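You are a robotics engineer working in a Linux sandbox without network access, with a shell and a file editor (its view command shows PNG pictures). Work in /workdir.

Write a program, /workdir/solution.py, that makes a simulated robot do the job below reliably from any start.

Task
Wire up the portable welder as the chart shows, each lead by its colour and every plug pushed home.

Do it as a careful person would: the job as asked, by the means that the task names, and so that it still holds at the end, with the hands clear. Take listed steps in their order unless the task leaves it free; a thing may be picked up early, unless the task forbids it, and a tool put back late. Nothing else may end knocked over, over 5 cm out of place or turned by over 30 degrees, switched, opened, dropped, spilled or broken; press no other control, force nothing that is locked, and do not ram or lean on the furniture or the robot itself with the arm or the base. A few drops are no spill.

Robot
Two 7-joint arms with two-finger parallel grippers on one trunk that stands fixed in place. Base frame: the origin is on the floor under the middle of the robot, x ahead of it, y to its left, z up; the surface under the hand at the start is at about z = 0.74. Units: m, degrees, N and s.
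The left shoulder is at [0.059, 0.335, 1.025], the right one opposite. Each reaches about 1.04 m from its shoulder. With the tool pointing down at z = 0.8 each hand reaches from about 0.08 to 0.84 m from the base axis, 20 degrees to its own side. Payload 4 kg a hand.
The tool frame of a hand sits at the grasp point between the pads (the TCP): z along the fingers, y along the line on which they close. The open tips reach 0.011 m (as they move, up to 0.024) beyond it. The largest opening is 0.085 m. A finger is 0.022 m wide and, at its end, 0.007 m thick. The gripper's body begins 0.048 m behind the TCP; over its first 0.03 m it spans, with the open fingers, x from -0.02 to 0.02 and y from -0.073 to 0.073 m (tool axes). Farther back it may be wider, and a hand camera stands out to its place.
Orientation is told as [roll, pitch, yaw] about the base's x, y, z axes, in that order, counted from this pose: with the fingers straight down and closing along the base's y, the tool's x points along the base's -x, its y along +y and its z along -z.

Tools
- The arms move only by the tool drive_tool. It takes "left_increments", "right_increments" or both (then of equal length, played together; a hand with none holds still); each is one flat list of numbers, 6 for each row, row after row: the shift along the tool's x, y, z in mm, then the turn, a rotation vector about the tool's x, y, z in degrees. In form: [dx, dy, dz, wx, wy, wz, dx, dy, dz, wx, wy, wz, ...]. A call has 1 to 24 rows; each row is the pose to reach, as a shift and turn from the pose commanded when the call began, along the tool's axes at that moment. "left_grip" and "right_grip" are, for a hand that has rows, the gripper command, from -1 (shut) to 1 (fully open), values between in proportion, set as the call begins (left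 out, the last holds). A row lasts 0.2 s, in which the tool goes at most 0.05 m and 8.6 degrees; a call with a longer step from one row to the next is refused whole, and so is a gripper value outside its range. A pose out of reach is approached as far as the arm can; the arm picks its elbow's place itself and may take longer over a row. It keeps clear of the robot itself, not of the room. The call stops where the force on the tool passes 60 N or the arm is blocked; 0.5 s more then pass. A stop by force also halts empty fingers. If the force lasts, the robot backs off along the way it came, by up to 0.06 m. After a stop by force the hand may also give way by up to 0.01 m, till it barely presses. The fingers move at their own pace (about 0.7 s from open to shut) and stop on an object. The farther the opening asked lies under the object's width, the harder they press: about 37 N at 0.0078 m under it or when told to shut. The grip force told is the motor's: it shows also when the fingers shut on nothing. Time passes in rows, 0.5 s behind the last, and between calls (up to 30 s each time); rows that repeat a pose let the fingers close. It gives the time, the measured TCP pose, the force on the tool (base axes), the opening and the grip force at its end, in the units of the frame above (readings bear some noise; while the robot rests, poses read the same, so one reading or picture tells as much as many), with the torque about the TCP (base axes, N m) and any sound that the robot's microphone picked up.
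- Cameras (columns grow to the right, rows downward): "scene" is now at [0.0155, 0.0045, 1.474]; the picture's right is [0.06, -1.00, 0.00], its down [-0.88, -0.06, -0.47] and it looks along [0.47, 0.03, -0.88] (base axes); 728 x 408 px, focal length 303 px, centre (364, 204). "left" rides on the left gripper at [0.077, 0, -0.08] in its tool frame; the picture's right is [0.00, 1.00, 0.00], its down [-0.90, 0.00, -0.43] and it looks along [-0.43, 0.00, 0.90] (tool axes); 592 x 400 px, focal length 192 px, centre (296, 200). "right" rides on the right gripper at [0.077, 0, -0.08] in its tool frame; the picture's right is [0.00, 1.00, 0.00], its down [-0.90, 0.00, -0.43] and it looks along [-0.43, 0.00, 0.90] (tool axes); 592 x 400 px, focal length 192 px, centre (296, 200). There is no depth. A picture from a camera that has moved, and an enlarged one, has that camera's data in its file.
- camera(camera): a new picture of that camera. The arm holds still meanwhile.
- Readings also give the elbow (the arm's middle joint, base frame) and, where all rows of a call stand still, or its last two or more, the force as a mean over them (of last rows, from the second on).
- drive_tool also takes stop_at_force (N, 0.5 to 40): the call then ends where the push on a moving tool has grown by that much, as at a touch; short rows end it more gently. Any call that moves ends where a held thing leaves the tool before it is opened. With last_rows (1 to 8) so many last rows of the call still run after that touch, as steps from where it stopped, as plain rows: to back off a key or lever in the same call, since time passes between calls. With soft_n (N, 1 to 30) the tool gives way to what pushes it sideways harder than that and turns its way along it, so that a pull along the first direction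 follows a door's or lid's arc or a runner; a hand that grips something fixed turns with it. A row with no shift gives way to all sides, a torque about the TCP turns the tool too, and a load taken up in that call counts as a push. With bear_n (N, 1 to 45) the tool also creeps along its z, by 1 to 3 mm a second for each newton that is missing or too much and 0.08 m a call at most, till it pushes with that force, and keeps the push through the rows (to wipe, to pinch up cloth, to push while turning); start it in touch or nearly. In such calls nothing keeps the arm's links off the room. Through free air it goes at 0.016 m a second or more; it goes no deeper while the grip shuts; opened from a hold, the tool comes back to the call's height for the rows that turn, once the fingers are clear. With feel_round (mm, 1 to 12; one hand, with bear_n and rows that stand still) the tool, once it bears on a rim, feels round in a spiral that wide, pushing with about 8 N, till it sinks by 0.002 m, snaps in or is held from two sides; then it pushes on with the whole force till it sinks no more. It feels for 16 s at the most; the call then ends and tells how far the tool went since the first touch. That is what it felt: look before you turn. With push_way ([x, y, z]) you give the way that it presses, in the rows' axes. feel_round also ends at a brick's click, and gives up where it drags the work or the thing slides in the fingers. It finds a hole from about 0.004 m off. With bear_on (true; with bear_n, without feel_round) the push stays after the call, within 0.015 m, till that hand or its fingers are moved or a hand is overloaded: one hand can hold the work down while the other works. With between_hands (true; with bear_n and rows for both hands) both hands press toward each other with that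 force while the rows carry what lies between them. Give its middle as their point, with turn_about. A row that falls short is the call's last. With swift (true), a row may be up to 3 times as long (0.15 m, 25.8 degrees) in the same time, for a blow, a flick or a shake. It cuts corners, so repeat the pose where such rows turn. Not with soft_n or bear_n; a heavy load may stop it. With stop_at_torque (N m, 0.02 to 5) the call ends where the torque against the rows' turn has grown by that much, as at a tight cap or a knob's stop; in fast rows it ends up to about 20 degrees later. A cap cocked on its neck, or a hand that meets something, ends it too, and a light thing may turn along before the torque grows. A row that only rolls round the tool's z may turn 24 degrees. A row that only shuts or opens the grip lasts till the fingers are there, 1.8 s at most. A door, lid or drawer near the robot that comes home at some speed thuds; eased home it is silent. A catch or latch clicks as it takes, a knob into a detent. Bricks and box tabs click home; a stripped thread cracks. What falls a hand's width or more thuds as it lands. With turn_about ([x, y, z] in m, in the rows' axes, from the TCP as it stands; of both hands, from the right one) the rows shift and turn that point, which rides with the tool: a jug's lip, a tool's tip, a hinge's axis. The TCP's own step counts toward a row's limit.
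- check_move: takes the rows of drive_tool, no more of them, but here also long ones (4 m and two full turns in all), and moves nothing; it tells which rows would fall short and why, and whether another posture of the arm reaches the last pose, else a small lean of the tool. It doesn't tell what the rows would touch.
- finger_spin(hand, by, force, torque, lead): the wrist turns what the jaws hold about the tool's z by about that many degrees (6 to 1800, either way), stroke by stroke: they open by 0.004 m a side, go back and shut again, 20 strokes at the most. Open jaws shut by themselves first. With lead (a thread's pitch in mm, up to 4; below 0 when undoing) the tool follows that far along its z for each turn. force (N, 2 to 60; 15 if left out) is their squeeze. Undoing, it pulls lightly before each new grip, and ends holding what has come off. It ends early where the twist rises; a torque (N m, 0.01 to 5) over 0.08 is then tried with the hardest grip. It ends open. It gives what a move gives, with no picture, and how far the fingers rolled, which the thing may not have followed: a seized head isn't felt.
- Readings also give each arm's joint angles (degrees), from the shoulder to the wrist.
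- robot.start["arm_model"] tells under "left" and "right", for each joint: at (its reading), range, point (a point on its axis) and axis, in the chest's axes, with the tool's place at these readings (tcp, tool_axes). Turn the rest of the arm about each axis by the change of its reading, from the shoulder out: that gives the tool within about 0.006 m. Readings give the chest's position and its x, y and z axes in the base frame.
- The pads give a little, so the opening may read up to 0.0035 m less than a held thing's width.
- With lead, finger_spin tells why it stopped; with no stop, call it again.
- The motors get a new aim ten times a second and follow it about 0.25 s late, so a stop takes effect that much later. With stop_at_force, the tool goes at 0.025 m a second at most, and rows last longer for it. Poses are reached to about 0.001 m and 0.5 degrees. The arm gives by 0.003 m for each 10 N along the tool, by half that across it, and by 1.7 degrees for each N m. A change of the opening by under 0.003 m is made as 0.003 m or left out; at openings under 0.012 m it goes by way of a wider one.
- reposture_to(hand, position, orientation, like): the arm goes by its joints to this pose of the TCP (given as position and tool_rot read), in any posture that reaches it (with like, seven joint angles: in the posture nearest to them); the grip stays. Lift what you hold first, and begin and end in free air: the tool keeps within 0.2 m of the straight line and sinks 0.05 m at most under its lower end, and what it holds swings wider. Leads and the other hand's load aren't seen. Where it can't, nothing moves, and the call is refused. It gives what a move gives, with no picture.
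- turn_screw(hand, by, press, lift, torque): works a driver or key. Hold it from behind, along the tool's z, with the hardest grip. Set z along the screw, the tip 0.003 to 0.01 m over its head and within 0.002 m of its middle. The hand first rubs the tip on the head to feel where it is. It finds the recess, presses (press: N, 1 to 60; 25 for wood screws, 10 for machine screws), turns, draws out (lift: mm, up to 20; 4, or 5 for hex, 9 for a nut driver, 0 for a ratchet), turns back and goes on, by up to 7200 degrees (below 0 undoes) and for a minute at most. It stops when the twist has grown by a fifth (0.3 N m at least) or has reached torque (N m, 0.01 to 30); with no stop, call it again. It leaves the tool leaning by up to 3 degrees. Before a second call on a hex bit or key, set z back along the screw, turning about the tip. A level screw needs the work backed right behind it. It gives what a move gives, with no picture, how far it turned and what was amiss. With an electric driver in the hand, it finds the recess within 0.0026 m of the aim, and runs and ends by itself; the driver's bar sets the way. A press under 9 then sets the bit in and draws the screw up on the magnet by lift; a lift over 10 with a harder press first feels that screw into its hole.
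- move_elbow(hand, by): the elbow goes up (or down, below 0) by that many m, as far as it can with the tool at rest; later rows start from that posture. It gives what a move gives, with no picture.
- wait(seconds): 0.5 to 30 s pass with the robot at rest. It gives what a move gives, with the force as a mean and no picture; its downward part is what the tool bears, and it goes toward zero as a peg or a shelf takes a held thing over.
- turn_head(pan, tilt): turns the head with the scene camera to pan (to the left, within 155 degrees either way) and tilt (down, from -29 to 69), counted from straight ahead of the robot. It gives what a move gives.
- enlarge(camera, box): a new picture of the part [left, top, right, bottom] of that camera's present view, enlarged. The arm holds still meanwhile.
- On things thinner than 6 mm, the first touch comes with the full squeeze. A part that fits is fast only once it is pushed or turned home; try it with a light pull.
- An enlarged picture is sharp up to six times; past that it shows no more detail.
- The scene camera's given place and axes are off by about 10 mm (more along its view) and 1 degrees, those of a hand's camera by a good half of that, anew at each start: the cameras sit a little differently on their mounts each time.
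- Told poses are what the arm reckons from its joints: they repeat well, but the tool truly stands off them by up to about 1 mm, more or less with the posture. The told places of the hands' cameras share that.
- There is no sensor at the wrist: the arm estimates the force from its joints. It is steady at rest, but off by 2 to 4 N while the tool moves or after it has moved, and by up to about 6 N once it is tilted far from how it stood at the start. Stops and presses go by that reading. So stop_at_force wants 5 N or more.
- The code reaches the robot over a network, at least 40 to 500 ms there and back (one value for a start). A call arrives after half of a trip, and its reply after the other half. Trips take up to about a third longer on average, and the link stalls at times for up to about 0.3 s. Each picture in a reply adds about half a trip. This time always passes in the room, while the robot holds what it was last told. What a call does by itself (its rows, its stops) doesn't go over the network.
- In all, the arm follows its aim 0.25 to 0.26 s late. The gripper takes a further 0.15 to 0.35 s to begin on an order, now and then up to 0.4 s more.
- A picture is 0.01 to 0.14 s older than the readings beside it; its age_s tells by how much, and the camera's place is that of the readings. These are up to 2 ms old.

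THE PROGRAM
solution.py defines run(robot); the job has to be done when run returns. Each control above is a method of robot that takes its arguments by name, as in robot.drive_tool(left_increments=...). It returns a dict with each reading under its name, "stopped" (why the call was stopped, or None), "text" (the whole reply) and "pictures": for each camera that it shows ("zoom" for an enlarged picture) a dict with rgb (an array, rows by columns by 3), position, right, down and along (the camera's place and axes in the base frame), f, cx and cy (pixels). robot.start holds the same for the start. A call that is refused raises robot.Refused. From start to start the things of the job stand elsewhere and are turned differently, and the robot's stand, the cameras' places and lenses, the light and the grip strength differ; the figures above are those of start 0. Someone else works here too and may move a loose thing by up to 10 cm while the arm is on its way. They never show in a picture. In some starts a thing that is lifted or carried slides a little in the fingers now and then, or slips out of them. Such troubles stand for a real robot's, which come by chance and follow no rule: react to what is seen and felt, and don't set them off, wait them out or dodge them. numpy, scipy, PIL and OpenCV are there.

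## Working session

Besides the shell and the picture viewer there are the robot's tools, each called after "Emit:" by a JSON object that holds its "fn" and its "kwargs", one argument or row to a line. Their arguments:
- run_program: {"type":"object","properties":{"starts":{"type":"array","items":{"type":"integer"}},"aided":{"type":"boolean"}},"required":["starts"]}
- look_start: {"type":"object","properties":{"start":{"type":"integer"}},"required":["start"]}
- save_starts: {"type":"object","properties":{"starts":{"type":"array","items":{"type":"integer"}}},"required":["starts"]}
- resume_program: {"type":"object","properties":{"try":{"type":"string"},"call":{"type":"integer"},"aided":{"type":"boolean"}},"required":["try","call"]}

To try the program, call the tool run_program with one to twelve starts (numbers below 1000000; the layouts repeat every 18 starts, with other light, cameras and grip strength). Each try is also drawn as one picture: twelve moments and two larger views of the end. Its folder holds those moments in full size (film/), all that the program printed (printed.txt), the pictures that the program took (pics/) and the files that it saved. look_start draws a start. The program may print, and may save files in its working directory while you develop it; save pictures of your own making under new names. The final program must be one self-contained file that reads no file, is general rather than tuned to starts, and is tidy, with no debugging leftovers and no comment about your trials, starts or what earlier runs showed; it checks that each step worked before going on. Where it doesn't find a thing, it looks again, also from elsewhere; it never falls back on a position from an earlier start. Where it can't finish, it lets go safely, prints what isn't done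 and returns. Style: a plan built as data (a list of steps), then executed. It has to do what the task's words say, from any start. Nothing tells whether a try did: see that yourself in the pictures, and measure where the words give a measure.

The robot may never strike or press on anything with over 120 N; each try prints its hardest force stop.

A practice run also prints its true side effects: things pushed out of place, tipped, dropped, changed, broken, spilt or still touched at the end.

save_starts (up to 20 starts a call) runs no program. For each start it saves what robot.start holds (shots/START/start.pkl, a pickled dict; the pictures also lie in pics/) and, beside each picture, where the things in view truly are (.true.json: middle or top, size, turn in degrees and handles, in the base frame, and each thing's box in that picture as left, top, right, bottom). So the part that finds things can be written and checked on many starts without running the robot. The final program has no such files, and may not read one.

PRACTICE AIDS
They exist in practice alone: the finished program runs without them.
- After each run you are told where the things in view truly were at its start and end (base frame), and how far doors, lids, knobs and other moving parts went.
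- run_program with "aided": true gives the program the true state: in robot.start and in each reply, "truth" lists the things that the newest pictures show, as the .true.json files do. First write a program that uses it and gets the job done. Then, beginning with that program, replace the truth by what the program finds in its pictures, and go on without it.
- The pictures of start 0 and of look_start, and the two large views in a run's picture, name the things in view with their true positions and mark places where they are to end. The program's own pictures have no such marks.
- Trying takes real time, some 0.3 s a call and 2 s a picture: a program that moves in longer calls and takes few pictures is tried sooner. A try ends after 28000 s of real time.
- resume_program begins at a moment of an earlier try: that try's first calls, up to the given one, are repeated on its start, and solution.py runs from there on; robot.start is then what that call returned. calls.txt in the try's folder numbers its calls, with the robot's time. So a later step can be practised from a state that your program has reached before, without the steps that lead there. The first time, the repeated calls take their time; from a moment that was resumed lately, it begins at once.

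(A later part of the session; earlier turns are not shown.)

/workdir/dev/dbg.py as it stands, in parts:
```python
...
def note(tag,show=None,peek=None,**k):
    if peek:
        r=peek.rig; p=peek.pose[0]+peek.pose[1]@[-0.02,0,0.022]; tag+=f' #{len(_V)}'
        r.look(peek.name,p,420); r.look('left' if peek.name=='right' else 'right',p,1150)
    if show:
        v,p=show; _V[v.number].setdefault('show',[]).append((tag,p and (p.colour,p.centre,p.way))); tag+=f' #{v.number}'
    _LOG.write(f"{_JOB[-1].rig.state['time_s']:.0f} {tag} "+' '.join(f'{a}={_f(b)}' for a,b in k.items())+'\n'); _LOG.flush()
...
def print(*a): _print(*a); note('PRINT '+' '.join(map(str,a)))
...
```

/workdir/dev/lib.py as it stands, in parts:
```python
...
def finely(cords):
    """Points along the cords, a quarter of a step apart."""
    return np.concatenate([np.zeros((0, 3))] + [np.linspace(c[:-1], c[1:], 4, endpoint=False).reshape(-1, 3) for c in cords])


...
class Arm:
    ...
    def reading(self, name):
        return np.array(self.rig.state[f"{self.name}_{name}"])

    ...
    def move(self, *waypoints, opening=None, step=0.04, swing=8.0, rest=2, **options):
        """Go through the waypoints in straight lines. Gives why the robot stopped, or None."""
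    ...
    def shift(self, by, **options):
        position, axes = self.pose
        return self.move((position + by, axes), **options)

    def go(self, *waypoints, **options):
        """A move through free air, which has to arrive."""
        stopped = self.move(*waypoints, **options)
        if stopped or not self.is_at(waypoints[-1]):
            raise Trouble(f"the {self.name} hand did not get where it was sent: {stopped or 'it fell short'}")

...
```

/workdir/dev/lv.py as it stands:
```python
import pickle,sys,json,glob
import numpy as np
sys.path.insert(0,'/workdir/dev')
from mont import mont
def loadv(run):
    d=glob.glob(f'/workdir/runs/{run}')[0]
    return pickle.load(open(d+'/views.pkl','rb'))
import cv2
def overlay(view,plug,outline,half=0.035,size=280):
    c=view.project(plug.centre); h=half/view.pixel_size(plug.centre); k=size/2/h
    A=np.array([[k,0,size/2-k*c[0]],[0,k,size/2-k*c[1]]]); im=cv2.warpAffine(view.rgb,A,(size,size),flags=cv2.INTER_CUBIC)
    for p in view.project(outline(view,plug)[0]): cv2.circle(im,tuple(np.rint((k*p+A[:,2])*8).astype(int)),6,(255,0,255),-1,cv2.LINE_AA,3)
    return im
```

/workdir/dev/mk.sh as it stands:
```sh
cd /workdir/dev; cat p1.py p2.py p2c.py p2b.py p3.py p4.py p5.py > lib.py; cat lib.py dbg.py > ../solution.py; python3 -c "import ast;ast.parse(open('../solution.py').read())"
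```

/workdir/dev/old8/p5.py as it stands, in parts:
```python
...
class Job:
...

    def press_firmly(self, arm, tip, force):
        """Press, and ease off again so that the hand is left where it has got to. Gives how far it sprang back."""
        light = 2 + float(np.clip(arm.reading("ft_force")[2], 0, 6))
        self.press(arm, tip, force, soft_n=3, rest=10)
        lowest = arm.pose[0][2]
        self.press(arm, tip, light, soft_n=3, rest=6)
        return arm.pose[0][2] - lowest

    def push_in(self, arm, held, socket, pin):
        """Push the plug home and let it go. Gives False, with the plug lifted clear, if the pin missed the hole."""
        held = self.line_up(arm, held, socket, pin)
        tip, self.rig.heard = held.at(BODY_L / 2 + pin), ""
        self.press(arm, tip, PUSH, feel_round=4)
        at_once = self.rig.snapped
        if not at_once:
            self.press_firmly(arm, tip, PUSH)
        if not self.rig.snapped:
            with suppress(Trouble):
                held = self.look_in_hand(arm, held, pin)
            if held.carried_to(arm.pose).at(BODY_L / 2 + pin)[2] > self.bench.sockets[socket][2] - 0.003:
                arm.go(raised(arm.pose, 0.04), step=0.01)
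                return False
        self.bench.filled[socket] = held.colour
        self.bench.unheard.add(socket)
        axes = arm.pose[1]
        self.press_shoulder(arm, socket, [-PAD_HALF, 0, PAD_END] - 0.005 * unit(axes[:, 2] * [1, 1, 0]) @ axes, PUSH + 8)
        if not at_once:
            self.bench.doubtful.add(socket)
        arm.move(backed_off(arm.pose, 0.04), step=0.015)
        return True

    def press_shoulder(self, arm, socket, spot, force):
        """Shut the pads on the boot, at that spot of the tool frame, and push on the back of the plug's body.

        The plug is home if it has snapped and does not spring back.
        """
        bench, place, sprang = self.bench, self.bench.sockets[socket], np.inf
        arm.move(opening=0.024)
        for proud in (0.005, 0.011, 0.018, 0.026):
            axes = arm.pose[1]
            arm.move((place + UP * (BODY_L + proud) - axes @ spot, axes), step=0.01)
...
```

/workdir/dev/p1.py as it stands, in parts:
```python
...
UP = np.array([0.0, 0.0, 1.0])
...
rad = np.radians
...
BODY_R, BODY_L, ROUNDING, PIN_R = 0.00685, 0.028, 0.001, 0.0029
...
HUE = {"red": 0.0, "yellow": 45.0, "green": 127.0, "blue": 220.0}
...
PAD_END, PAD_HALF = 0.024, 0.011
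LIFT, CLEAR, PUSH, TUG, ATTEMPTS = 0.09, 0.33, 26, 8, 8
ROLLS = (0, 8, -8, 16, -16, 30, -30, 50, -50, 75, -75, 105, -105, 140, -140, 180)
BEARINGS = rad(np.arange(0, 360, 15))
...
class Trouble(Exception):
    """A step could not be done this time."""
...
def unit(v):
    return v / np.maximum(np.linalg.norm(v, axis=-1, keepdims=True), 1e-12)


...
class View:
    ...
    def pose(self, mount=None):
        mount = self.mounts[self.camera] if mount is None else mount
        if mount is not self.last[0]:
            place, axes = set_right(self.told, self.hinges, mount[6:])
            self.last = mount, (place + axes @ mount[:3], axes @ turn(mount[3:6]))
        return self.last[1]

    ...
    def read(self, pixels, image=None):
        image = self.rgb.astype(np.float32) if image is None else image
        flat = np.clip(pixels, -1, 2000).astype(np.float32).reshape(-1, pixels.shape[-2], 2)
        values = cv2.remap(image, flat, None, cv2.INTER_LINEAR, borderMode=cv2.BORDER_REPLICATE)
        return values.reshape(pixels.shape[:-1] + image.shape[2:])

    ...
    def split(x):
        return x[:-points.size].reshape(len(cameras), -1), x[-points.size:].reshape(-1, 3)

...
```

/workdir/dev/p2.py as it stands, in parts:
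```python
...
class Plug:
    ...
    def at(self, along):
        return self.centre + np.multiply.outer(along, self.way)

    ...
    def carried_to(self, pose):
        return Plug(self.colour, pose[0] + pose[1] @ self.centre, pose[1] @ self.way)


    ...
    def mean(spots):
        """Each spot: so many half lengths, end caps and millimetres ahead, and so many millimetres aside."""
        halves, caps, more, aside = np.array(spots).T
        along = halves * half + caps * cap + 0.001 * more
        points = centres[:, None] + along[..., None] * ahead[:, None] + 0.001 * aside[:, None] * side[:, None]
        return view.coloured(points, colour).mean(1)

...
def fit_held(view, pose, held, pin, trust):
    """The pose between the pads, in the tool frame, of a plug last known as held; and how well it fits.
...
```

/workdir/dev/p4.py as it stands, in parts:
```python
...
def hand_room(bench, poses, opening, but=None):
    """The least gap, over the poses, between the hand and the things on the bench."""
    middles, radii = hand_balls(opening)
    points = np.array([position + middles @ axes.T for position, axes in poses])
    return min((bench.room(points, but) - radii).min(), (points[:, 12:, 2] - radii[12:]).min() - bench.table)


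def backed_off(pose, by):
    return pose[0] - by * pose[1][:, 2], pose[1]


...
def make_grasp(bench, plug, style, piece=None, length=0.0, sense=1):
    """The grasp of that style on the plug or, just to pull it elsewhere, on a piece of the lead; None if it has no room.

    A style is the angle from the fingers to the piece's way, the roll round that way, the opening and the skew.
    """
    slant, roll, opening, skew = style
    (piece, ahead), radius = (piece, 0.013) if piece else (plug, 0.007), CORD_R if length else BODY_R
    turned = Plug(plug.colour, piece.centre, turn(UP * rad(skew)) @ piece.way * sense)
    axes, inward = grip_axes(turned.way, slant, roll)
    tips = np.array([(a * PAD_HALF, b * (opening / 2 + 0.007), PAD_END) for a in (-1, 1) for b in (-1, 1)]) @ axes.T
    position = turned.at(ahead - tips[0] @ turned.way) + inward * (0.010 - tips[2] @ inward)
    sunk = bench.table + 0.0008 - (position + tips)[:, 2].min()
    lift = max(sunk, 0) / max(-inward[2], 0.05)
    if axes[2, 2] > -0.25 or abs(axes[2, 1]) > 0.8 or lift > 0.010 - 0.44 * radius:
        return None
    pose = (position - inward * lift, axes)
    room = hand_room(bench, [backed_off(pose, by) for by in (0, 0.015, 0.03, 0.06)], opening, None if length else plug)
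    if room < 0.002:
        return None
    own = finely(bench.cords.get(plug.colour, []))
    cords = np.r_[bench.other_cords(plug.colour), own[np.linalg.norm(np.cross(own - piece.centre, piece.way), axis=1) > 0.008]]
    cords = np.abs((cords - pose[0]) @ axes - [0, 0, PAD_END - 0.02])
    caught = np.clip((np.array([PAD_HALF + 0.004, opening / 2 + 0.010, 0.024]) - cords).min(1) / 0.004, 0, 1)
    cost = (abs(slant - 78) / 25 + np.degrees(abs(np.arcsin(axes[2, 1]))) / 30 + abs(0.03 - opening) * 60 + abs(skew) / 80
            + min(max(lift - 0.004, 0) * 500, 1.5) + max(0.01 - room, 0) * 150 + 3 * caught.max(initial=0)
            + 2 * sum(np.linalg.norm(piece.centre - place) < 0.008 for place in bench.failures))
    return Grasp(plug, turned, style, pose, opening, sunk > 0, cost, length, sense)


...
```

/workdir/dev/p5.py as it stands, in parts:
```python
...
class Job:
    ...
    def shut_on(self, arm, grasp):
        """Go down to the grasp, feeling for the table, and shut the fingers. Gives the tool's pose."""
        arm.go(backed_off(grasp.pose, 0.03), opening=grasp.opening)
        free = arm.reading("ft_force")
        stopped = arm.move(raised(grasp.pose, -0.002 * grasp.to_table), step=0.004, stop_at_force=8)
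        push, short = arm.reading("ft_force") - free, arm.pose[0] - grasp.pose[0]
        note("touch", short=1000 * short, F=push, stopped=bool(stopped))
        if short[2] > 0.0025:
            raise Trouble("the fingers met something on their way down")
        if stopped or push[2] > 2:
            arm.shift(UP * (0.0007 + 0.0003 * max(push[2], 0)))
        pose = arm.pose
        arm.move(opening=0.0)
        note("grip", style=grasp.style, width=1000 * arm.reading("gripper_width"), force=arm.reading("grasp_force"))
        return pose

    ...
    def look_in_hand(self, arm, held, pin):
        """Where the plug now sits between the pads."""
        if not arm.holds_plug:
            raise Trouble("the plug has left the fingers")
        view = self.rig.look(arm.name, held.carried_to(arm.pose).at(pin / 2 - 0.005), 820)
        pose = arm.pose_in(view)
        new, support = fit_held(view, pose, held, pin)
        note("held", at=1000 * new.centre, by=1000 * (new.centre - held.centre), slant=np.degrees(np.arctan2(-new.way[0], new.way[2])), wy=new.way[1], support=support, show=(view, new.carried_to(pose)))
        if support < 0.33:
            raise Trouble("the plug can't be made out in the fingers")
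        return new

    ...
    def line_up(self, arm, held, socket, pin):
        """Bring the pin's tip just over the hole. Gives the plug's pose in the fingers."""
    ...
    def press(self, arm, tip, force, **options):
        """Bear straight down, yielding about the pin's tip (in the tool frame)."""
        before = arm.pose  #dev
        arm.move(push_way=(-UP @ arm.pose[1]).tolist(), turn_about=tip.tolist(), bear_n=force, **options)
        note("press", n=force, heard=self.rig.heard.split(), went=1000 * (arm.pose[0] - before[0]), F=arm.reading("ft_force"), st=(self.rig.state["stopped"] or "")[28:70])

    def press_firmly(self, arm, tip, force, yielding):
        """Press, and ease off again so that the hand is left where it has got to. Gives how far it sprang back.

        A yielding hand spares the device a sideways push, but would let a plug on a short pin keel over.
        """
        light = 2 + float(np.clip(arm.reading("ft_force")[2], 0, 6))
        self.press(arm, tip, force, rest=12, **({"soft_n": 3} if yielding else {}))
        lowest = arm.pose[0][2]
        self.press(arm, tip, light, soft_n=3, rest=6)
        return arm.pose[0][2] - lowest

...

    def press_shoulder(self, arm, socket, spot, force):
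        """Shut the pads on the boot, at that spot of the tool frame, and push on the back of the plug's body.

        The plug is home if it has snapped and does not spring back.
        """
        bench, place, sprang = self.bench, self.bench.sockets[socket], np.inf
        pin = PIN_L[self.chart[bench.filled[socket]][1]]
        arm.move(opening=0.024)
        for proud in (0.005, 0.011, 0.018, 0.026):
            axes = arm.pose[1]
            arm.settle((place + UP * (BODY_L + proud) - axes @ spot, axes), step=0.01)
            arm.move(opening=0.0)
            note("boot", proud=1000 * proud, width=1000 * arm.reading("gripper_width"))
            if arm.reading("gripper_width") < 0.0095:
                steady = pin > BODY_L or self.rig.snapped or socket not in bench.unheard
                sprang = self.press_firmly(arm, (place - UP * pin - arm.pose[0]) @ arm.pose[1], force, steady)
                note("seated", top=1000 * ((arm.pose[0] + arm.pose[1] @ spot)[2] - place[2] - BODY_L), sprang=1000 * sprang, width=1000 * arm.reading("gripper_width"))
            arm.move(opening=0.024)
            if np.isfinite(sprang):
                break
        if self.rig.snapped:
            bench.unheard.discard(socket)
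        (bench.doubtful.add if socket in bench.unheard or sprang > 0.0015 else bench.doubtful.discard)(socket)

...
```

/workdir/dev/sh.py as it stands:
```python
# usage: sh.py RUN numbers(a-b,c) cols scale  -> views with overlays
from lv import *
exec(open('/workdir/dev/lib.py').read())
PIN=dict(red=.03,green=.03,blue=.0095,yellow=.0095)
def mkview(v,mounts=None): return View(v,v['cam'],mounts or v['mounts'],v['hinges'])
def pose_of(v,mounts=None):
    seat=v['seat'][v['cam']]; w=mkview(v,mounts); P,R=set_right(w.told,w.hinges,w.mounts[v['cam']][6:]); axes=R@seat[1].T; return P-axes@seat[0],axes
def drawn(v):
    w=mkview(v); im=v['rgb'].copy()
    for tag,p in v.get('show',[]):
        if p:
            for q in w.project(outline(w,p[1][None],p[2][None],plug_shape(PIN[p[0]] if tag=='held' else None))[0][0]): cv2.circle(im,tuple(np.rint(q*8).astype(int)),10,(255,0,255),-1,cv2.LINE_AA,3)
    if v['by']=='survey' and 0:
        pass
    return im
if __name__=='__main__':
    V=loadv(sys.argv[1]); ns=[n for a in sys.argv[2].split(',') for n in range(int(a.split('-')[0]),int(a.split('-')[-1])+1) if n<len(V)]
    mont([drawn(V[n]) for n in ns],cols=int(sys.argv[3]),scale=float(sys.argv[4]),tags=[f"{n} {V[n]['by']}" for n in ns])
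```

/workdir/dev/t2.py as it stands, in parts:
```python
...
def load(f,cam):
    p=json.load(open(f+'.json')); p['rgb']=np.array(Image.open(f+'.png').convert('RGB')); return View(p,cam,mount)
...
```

```bash
cd /workdir/dev; cat > ed.py <<'E'
def sub(f,a,b,n=1):
    s=open(f).read(); assert s.count(a)==n,(f,a,s.count(a)); open(f,'w').write(s.replace(a,b))
def between_marks(f,a,b,new):
    s=open(f).read(); i=s.index(a); j=s.index(b,i); open(f,'w').write(s[:i]+new+s[j:])
E
python3 - <<'E'
from ed import *
sub('p5.py','new, support = fit_held(view, pose, held, pin)','new, support = max((fit_held(view, pose, held, pin, trust) for trust in (0.5, 0.15)), key=lambda fit: fit[1])')
sub('p5.py','''        arm.move(opening=0.0)
        note("grip",''','''        if arm.move(opening=0.0):
            arm.move(opening=grasp.opening)
            raise Trouble("the fingers met something as they shut")
        note("grip",''')
sub('p4.py','''    own = finely(bench.cords.get(plug.colour, []))''','''    swept = max(-hand_room(bench, [pose], 2 * radius, None if length else plug), 0)
    own = finely(bench.cords.get(plug.colour, []))''')
sub('p4.py','''+ 3 * caught.max(initial=0)
''','''+ 3 * caught.max(initial=0)
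            + 400 * swept ''')
sub('p4.py','''+ 400 * swept             + 2 * sum''','''+ 400 * swept + 2 * sum''')
between_marks('p5.py','    def press_firmly(','    def press_shoulder(','''    def press_firmly(self, arm, tip, force):
        """Press, and ease off again so that the hand is left where it has got to. Gives how far it sprang back."""
        light = 2 + float(np.clip(arm.reading("ft_force")[2], 0, 6))
        self.press(arm, tip, force, soft_n=3, rest=12)
        lowest = arm.pose[0][2]
        self.press(arm, tip, light, soft_n=3, rest=6)
        return arm.pose[0][2] - lowest

    def press_straight(self, arm, socket, force, held=None):
        """Push down step by step until the plug snaps in or the force is reached, and ease off again.

        The arm gives under the load and so creeps outward, which would tip the plug: each step makes up for that.
        With held, the first steps also bring that plug's middle exactly over the socket.
        """
        place, free, given = self.bench.sockets[socket], arm.reading("ft_force"), [0.0]
        inward = -CREEP * unit((unit(place - arm.shoulder) + arm.pose[1][:, 2]) * [1, 1, 0])
        for step in range(20):
            push, height = arm.reading("ft_force") - free, arm.pose[0][2]
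            if self.rig.snapped or push[2] > force:
                break
            if held and step < 2:
                aside = 0.6 * (place - held.carried_to(arm.pose).centre)
            else:
                aside = given[-1] * inward + 0.0002 * unit(push * [1, 1, 0]) * max(np.linalg.norm(push[:2]) - 3, 0)
            arm.shift(np.r_[aside[:2], -PUSH_STEP])
            given.append(PUSH_STEP - height + arm.pose[0][2])
            note("step", z=1000 * (arm.pose[0][2] - height), F=arm.reading("ft_force") - free)
        note("straight", steps=step, given=1000 * sum(given), F=push, heard=self.rig.heard.split())
        arm.shift(0.8 * sum(given) * (UP - inward))

    def push_in(self, arm, held, socket, pin, attempt):
        """Push the plug home and let it go. Gives False, with the plug lifted clear, if it has to be tried again.

        A short pin goes in best by a straight push; feeling round for the hole may tip it.
        """
        held, long = self.line_up(arm, held, socket, pin), pin > BODY_L
        tip, self.rig.heard = held.at(BODY_L / 2 + pin), ""
        if long or attempt % 2:
            self.press(arm, tip, PUSH, feel_round=4)
        at_once = self.rig.snapped or not long
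        if long and not self.rig.snapped:
            self.press_firmly(arm, tip, PUSH)
        elif not self.rig.snapped:
            self.press_straight(arm, socket, PUSH, None if attempt % 2 else held)
        if not self.rig.snapped:
            with suppress(Trouble):
                held = self.look_in_hand(arm, held, pin)
            plug = held.carried_to(arm.pose)
            depth = self.bench.sockets[socket][2] - plug.at(BODY_L / 2 + pin)[2]
            note("no snap", depth=1000 * depth, lean=np.degrees(np.arccos(-plug.way[2])))
            if depth < 0.003 or (not long and (attempt < 2 or plug.way[2] > -np.cos(rad(4)))):
                if arm.shift(0.045 * UP, step=0.01, stop_at_force=2 * TUG):
                    raise Trouble("the plug is stuck part way in")
                return False
        self.bench.filled[socket] = held.colour
        self.bench.unheard.add(socket)
        axes = arm.pose[1]
        self.press_shoulder(arm, socket, [-PAD_HALF, 0, PAD_END] - 0.005 * unit(axes[:, 2] * [1, 1, 0]) @ axes, PUSH + 8)
        if not at_once:
            self.bench.doubtful.add(socket)
        arm.move(backed_off(arm.pose, 0.04), step=0.015)
        return True

''')
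sub('p5.py','''                steady = pin > BODY_L or self.rig.snapped or socket not in bench.unheard
                sprang = self.press_firmly(arm, (place - UP * pin - arm.pose[0]) @ arm.pose[1], force, steady)
''','''                if pin < BODY_L and socket in bench.unheard:
                    self.press_straight(arm, socket, force)
                sprang = self.press_firmly(arm, (place - UP * pin - arm.pose[0]) @ arm.pose[1], force)
''')
sub('p1.py','''LIFT, CLEAR, PUSH, TUG, ATTEMPTS = 0.09, 0.33, 26, 8, 8
''','''LIFT, CLEAR, ATTEMPTS = 0.09, 0.33, 8
PUSH, TUG, PUSH_STEP, CREEP = 26, 8, 0.0025, 0.3
''')
E
grep -n "swept" p4.py; grep -n "def room" -A22 p2b.py; sed -n 117,223p p2b.py
```

```text
77:    swept = max(-hand_room(bench, [pose], 2 * radius, None if length else plug), 0)
84:            + 400 * swept + 2 * sum(np.linalg.norm(piece.centre - place) < 0.008 for place in bench.failures))
129:    def room(self, points, but=None):
130-        """How far the points are from the devices, the chart and the plugs other than but."""
131-        room = self.device_room(points)
132-        for plug in [self.seated(*item) for item in self.filled.items()] + [p for p in self.loose if p is not but]:
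133-            along = np.clip((points - plug.centre) @ plug.way, -0.016, 0.016)
134-            room = np.minimum(room, np.linalg.norm(points - plug.at(along), axis=-1) - BODY_R)
135-        return room
136-
137-
138-def standing_plug(views, plug):
139-    """An upright plug near this one, fitted to the pictures that show it; and how many of them agree with it."""
140-    near = [view for view in views if resemblance(view, plug.colour, plug.centre[None], plug.way[None])[0] > 0.1]
141-    plug, shares = fit_plug(near, plug, spread=(np.eye(3) / 0.003, np.eye(3) / 0.02))
142-    return plug, np.sum(shares > 0.5)
143-
144-
145-def signs_of(views, bench, socket, reach):
146-    """Where, within reach of its known place, the socket or the plug in it shows: rows of a place and its votes."""
147-    known = bench.sockets[socket]
148-    if socket in bench.filled:
149-        colour, grid = bench.filled[socket], plane_grid(known, reach, reach, 0.002)
150-        votes = sum(view.coloured(grid + UP * height, colour) for view in views for height in (0.007, 0.014, 0.021))
151-        votes = cv2.GaussianBlur(votes, (0, 0), 2.0)
        return finely(cord for other, cords in self.cords.items() if other != colour for cord in cords)

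    def device_room(self, points):
        """How far the points are from the devices and the chart."""
        room = np.full(points.shape[:-1], np.inf)
        for device, blocks in BLOCKS.items():
            local = (points - np.r_[self.middle(device)[:2], self.table]) @ turn(UP * self.yaws[device])
            for front, back, right, left, height in blocks:
                out = np.maximum([front, right, -height] - local, local - [back, left, height])
                room = np.minimum(room, np.linalg.norm(np.maximum(out, 0), axis=-1) + np.minimum(out.max(-1), 0))
        return room

    def room(self, points, but=None):
        """How far the points are from the devices, the chart and the plugs other than but."""
        room = self.device_room(points)
        for plug in [self.seated(*item) for item in self.filled.items()] + [p for p in self.loose if p is not but]:
            along = np.clip((points - plug.centre) @ plug.way, -0.016, 0.016)
            room = np.minimum(room, np.linalg.norm(points - plug.at(along), axis=-1) - BODY_R)
        return room


def standing_plug(views, plug):
    """An upright plug near this one, fitted to the pictures that show it; and how many of them agree with it."""
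    near = [view for view in views if resemblance(view, plug.colour, plug.centre[None], plug.way[None])[0] > 0.1]
    plug, shares = fit_plug(near, plug, spread=(np.eye(3) / 0.003, np.eye(3) / 0.02))
    return plug, np.sum(shares > 0.5)


def signs_of(views, bench, socket, reach):
    """Where, within reach of its known place, the socket or the plug in it shows: rows of a place and its votes."""
    known = bench.sockets[socket]
    if socket in bench.filled:
        colour, grid = bench.filled[socket], plane_grid(known, reach, reach, 0.002)
        votes = sum(view.coloured(grid + UP * height, colour) for view in views for height in (0.007, 0.014, 0.021))
        votes = cv2.GaussianBlur(votes, (0, 0), 2.0)
        peaks = grid[(votes == cv2.dilate(votes, np.ones((11, 11)))) & (votes > 3.5)]
        fits = [standing_plug(views, Plug(colour, peak + UP * BODY_L / 2, -UP)) for peak in peaks]
        signs = [(*plug.centre[:2], known[2], count) for plug, count in fits if abs(plug.at(BODY_L / 2)[2] - known[2]) < 0.004]
    else:
        rings = [ring for view in views for ring in find_sockets(view, known, reach, reach, 10)]
        signs = [(*ring, np.sum(np.linalg.norm(rings - ring, axis=1) < 0.003)) for ring in rings]
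    others = [place for other, place in bench.sockets.items() if other[0] != socket[0]]
    signs = np.reshape(signs, (-1, 4))
    return signs[(signs[:, 3] > 0) & (cdist(signs[:, :3], others) > 0.02).all(1)]


def find_again(views, bench, device):
    """Look for the device by its sockets and the plugs in them. Tells whether it has moved, and notes where to."""
    sockets = [socket for socket in bench.sockets if socket[0] == device]
    known = np.array([bench.sockets[socket] for socket in sockets])
    yaws = rad(np.arange(-40, 40.1, 0.5)) if len(sockets) > 1 else np.zeros(1)
    for reach in (0.008, 0.13):
        signs = [signs_of(views, bench, socket, reach) for socket in sockets]
        tried = [known[None]] + [sign[:3] + (known - known[i]) @ turn(-yaws[:, None] * UP) for i in range(len(sockets)) for sign in signs[i]]
        tried = np.concatenate(tried)
        support = np.stack([(np.minimum(rows[:, 3], 2) * np.exp(-(cdist(tried[:, i], rows[:, :3]) / 0.004) ** 2)).max(1, initial=0)
                            for i, rows in enumerate(signs)], 1)
        moved = np.linalg.norm(tried - known, axis=2).max(1)
        best = np.argmax(np.sqrt(support).sum(1) - 2 * moved)
        if support[best].min() > 0.5:
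            break
    if moved[best] < 0.002 or support[best].sum() < (0.7 if moved[best] < 0.012 else 1.3) * np.sqrt(len(sockets)):
        return False
    bench.sockets.update(zip(sockets, tried[best]))
    bench.yaws[device] = row_yaw(tried[best]) if len(sockets) > 1 else device_yaw(views, device, tried[best, 0], bench.yaws[device])
    return True


def shows_hole(view, place):
    """Whether the socket is plainly empty: a dark hole in a washer that is clear all round."""
    centre, circle = ring_centre(view, place), np.array([level(bearing) for bearing in BEARINGS])
    if centre is None:
        return False
    hole, washer = (view.read(view.project(centre + radius * circle)) for radius in (0.001, 0.0075))
    dim, middling, bright = np.percentile(washer.min(-1), (20, 50, 80))
    return hole.max(-1).mean() < 0.6 * middling and dim > 0.66 * bright


def has_come_out(views, bench, socket):
    """Whether the socket shows its hole again or, if its plug never snapped, just no longer shows that."""
    place = bench.sockets[socket]
    seen = [view.coloured(place + np.outer([0.007, 0.014, 0.021], UP), bench.filled[socket]).mean() for view in views]
    return shows_hole(views[0], place) or (socket in bench.unheard and np.median(seen) < 0.2)


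def stands_in(plug, place):
    """Whether the plug's pin is in the socket at that place."""
    along = (place - plug.centre) @ plug.way
    return plug.way[2] < -0.9 and 0.008 < along < 0.035 and np.linalg.norm(plug.at(along) - place) < 0.005


def stands_proud(views, bench, socket):
    plug, agreeing = standing_plug(views, bench.seated(socket, bench.filled[socket]))
    return agreeing > 1 and plug.at(BODY_L / 2)[2] > bench.table + SOCKET_HEIGHT[socket[0]] + 0.0022


def caught_cord(views, place):
    """For each of the BEARINGS, from 0 to 1, how clearly a cord runs past the pin on that side of the socket."""
    out, along = np.array([level(bearing) for bearing in BEARINGS]), np.array([[-1], [1]]) * np.linspace(0.008, 0.017, 5)
    scores = []
    for bend in (-20, 0, 20):
        points = (place + UP * CORD_R + out[:, None, None] * (PIN_R + CORD_R + bend * along[..., None] ** 2)
                  + np.cross(UP, out)[:, None, None] * along[..., None])
        for colour in HUE:
            seen = np.sort([view.coloured(points, colour) for view in views], axis=0)[-3:].mean((0, 3))
            scores.append(np.sqrt(seen.prod(1)))
    return np.max(scores, axis=0)
```

```bash
cd /workdir/dev; python3 - <<'E'
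from ed import *
sub('p5.py','if pin < BODY_L and socket in bench.unheard:','if pin < BODY_L and socket in bench.unheard and not self.rig.snapped:')
E
sh mk.sh
```

```text
(no output)
```

Emit:
{"fn": "save_starts", "kwargs": {
  "starts": [100,101,102,103,104,105,106,107,108,109,110,111,112,113,114,115,116,117,118,119]
}}

```text
shots/100: start.pkl, pics/000_scene.true.json, pics/000_right.true.json, pics/000_left.true.json
shots/101: start.pkl, pics/000_scene.true.json, pics/000_right.true.json, pics/000_left.true.json
shots/102: start.pkl, pics/000_scene.true.json, pics/000_right.true.json, pics/000_left.true.json
shots/103: start.pkl, pics/000_scene.true.json, pics/000_right.true.json, pics/000_left.true.json
shots/104: start.pkl, pics/000_scene.true.json, pics/000_right.true.json, pics/000_left.true.json
shots/105: start.pkl, pics/000_scene.true.json, pics/000_right.true.json, pics/000_left.true.json
shots/106: start.pkl, pics/000_scene.true.json, pics/000_right.true.json, pics/000_left.true.json
shots/107: start.pkl, pics/000_scene.true.json, pics/000_right.true.json, pics/000_left.true.json
shots/108: start.pkl, pics/000_scene.true.json, pics/000_right.true.json, pics/000_left.true.json
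shots/109: start.pkl, pics/000_scene.true.json, pics/000_right.true.json, pics/000_left.true.json
shots/110: start.pkl, pics/000_scene.true.json, pics/000_right.true.json, pics/000_left.true.json
shots/111: start.pkl, pics/000_scene.true.json, pics/000_right.true.json, pics/000_left.true.json
shots/112: start.pkl, pics/000_scene.true.json, pics/000_right.true.json, pics/000_left.true.json
shots/113: start.pkl, pics/000_scene.true.json, pics/000_right.true.json, pics/000_left.true.json
shots/114: start.pkl, pics/000_scene.true.json, pics/000_right.true.json, pics/000_left.true.json
shots/115: start.pkl, pics/000_scene.true.json, pics/000_right.true.json, pics/000_left.true.json
shots/116: start.pkl, pics/000_scene.true.json, pics/000_right.true.json, pics/000_left.true.json
shots/117: start.pkl, pics/000_scene.true.json, pics/000_right.true.json, pics/000_left.true.json
shots/118: start.pkl, pics/000_scene.true.json, pics/000_right.true.json, pics/000_left.true.json
shots/119: start.pkl, pics/000_scene.true.json, pics/000_right.true.json, pics/000_left.true.json
```

Emit:
{"fn": "save_starts", "kwargs": {
  "starts": [120,121,122,123,124,125,126,127,128,129,130,131,132,133,134,135,136,137,138,139]
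}}

```text
shots/120: start.pkl, pics/000_scene.true.json, pics/000_right.true.json, pics/000_left.true.json
shots/121: start.pkl, pics/000_scene.true.json, pics/000_right.true.json, pics/000_left.true.json
shots/122: start.pkl, pics/000_scene.true.json, pics/000_right.true.json, pics/000_left.true.json
shots/123: start.pkl, pics/000_scene.true.json, pics/000_right.true.json, pics/000_left.true.json
shots/124: start.pkl, pics/000_scene.true.json, pics/000_right.true.json, pics/000_left.true.json
shots/125: start.pkl, pics/000_scene.true.json, pics/000_right.true.json, pics/000_left.true.json
shots/126: start.pkl, pics/000_scene.true.json, pics/000_right.true.json, pics/000_left.true.json
shots/127: start.pkl, pics/000_scene.true.json, pics/000_right.true.json, pics/000_left.true.json
shots/128: start.pkl, pics/000_scene.true.json, pics/000_right.true.json, pics/000_left.true.json
shots/129: start.pkl, pics/000_scene.true.json, pics/000_right.true.json, pics/000_left.true.json
shots/130: start.pkl, pics/000_scene.true.json, pics/000_right.true.json, pics/000_left.true.json
shots/131: start.pkl, pics/000_scene.true.json, pics/000_right.true.json, pics/000_left.true.json
shots/132: start.pkl, pics/000_scene.true.json, pics/000_right.true.json, pics/000_left.true.json
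shots/133: start.pkl, pics/000_scene.true.json, pics/000_right.true.json, pics/000_left.true.json
shots/134: start.pkl, pics/000_scene.true.json, pics/000_right.true.json, pics/000_left.true.json
shots/135: start.pkl, pics/000_scene.true.json, pics/000_right.true.json, pics/000_left.true.json
shots/136: start.pkl, pics/000_scene.true.json, pics/000_right.true.json, pics/000_left.true.json
shots/137: start.pkl, pics/000_scene.true.json, pics/000_right.true.json, pics/000_left.true.json
shots/138: start.pkl, pics/000_scene.true.json, pics/000_right.true.json, pics/000_left.true.json
shots/139: start.pkl, pics/000_scene.true.json, pics/000_right.true.json, pics/000_left.true.json
```

Emit:
{"fn": "save_starts", "kwargs": {
  "starts": [140,141,142,143,144,145,146,147,148,149,150,151,152,153,154,155,156,157,38,39]
}}

```text
shots/140: start.pkl, pics/000_scene.true.json, pics/000_right.true.json, pics/000_left.true.json
shots/141: start.pkl, pics/000_scene.true.json, pics/000_right.true.json, pics/000_left.true.json
shots/142: start.pkl, pics/000_scene.true.json, pics/000_right.true.json, pics/000_left.true.json
shots/143: start.pkl, pics/000_scene.true.json, pics/000_right.true.json, pics/000_left.true.json
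shots/144: start.pkl, pics/000_scene.true.json, pics/000_right.true.json, pics/000_left.true.json
shots/145: start.pkl, pics/000_scene.true.json, pics/000_right.true.json, pics/000_left.true.json
shots/146: start.pkl, pics/000_scene.true.json, pics/000_right.true.json, pics/000_left.true.json
shots/147: start.pkl, pics/000_scene.true.json, pics/000_right.true.json, pics/000_left.true.json
shots/148: start.pkl, pics/000_scene.true.json, pics/000_right.true.json, pics/000_left.true.json
shots/149: start.pkl, pics/000_scene.true.json, pics/000_right.true.json, pics/000_left.true.json
shots/150: start.pkl, pics/000_scene.true.json, pics/000_right.true.json, pics/000_left.true.json
shots/151: start.pkl, pics/000_scene.true.json, pics/000_right.true.json, pics/000_left.true.json
shots/152: start.pkl, pics/000_scene.true.json, pics/000_right.true.json, pics/000_left.true.json
shots/153: start.pkl, pics/000_scene.true.json, pics/000_right.true.json, pics/000_left.true.json
shots/154: start.pkl, pics/000_scene.true.json, pics/000_right.true.json, pics/000_left.true.json
shots/155: start.pkl, pics/000_scene.true.json, pics/000_right.true.json, pics/000_left.true.json
shots/156: start.pkl, pics/000_scene.true.json, pics/000_right.true.json, pics/000_left.true.json
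shots/157: start.pkl, pics/000_scene.true.json, pics/000_right.true.json, pics/000_left.true.json
shots/38: start.pkl, pics/000_scene.true.json, pics/000_right.true.json, pics/000_left.true.json
shots/39: start.pkl, pics/000_scene.true.json, pics/000_right.true.json, pics/000_left.true.json
```

```bash
cd /workdir/dev; head -c 700 ../shots/100/pics/000_scene.true.json; cat > t53.py <<'E'
from sh import *
import glob,json
R=[]
for d in sorted(glob.glob('../shots/*'),key=lambda s:int(s.split('/')[-1])):
    n=int(d.split('/')[-1]); st=pickle.load(open(d+'/start.pkl','rb'))
    for cam in ('scene','left','right'):
        rgb=st['pictures'][cam]['rgb']; tr=json.load(open(f'{d}/pics/000_{cam}.true.json'))
        tr=tr if isinstance(tr,list) else tr.get('things',tr)
        hsv=cv2.cvtColor(cv2.GaussianBlur(rgb.astype(np.float32),(0,0),.7),cv2.COLOR_RGB2HSV)
        row=dict(n=n,cam=cam,mean=rgb.mean(),clip=(rgb.max(-1)>250).mean(),noise=np.median(np.abs(rgb.astype(np.float32)-cv2.blur(rgb.astype(np.float32),(3,3)))))
        for c in HUE:
            px=[]
            for t in tr:
                if t['name'].startswith(c+' plug') and t.get('box'):
                    l,tp,r,b=map(int,t['box']); p=hsv[max(tp,0):b+1,max(l,0):r+1].reshape(-1,3)
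                    p=p[(np.abs((p[:,0]-HUE[c]+180)%360-180)<35)]
                    if len(p)>8: px.append(p[np.argsort(-p[:,1])[:max(len(p)//4,3)]])
            if px:
                p=np.concatenate(px); row[c+'_h']=np.median((p[:,0]-HUE[c]+180)%360-180); row[c+'_s']=np.median(p[:,1]); row[c+'_v']=np.median(p[:,2])
        R.append(row)
for k in ['mean','clip','noise']+[c+x for c in HUE for x in('_h','_s','_v')]:
    v=sorted((r[k],r['n'],r['cam'][0]) for r in R if k in r)
    f=lambda x:f'{x[0]:.2f}({x[1]}{x[2]})'
    print(k,*map(f,v[:3]),'..',f'{v[len(v)//2][0]:.2f}','..',*map(f,v[-4:]))
E
python3 t53.py
```

```text
{"time_s": 0.0, "things": [{"name": "yellow lead", "centre": [0.229, 0.288, 0.744], "corners": [[0.195, 0.369, 0.741], [0.238, 0.189, 0.746], [0.267, 0.197, 0.747], [0.22, 0.374, 0.743]], "top_z": 0.75, "box": [213, 237, 292, 266]}, {"name": "yellow plug", "centre": [0.237, 0.168, 0.748], "size": [0.014, 0.014, 0.048], "yaw": 158.0, "tilt": 93, "foot_top_z": [0.738, 0.757], "box": [292, 246, 312, 253]}, {"name": "yellow plug", "centre": [0.276, 0.177, 0.747], "size": [0.014, 0.014, 0.048], "yaw": -155.0, "tilt": 90, "foot_top_z": [0.739, 0.755], "box": [291, 229, 309, 239]}, {"name": "blue lead", "centre": [0.381, -0.14, 0.743], "corners": [[0.344, -0.044, 0.747], [0.383, -0.227, 0.742], [0.mean 95.76(107s) 96.41(156s) 98.27(112l) .. 130.21 .. 167.87(105r) 170.41(122r) 171.33(15r) 171.66(135l)
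clip 0.00(0r) 0.00(1r) 0.00(9l) .. 0.00 .. 0.16(38s) 0.17(15r) 0.19(132s) 0.26(122r)
noise 0.56(2l) 0.56(8r) 0.56(11l) .. 1.00 .. 1.67(154l) 1.78(8l) 1.78(13l) 1.89(138l)
red_h -7.86(147s) -7.29(115s) -6.83(138s) .. -0.47 .. 2.28(135l) 2.43(38s) 2.56(135s) 3.65(119r)
red_s 0.49(124s) 0.50(138s) 0.50(39s) .. 0.63 .. 0.73(2l) 0.73(119r) 0.73(148r) 0.73(105l)
red_v 141.82(153l) 143.06(134s) 144.27(151r) .. 186.58 .. 230.49(132s) 231.85(111r) 232.26(38s) 242.74(135l)
yellow_h -5.44(105l) -4.59(2l) -4.34(154r) .. 0.87 .. 9.66(111s) 10.87(149s) 10.93(115s) 11.32(38s)
yellow_s 0.45(149s) 0.46(105s) 0.48(121s) .. 0.69 .. 0.83(120r) 0.83(103r) 0.84(2l) 0.84(156r)
yellow_v 123.06(154r) 165.45(118l) 168.84(151r) .. 232.96 .. 253.41(111r) 253.43(10r) 253.46(146l) 253.89(135l)
green_h -10.77(119r) -9.68(140s) -6.40(111r) .. 5.58 .. 18.52(115s) 20.14(147s) 20.41(138s) 24.01(127s)
green_s 0.37(140s) 0.38(132s) 0.41(105s) .. 0.52 .. 0.59(148l) 0.60(120r) 0.60(131r) 0.62(138l)
green_v 98.09(107s) 100.56(156s) 101.87(148r) .. 137.76 .. 177.25(13r) 181.82(135l) 184.08(132s) 185.81(38s)
blue_h -2.20(101s) -1.60(135l) -1.48(111s) .. 0.67 .. 2.77(113r) 2.79(107r) 2.83(147l) 3.50(151s)
blue_s 0.43(140s) 0.47(105s) 0.47(132s) .. 0.60 .. 0.70(115r) 0.71(138l) 0.71(127l) 0.71(151r)
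blue_v 126.78(107s) 127.67(156s) 131.54(134s) .. 172.13 .. 216.86(15r) 218.05(147r) 221.32(115s) 222.95(122r)
```

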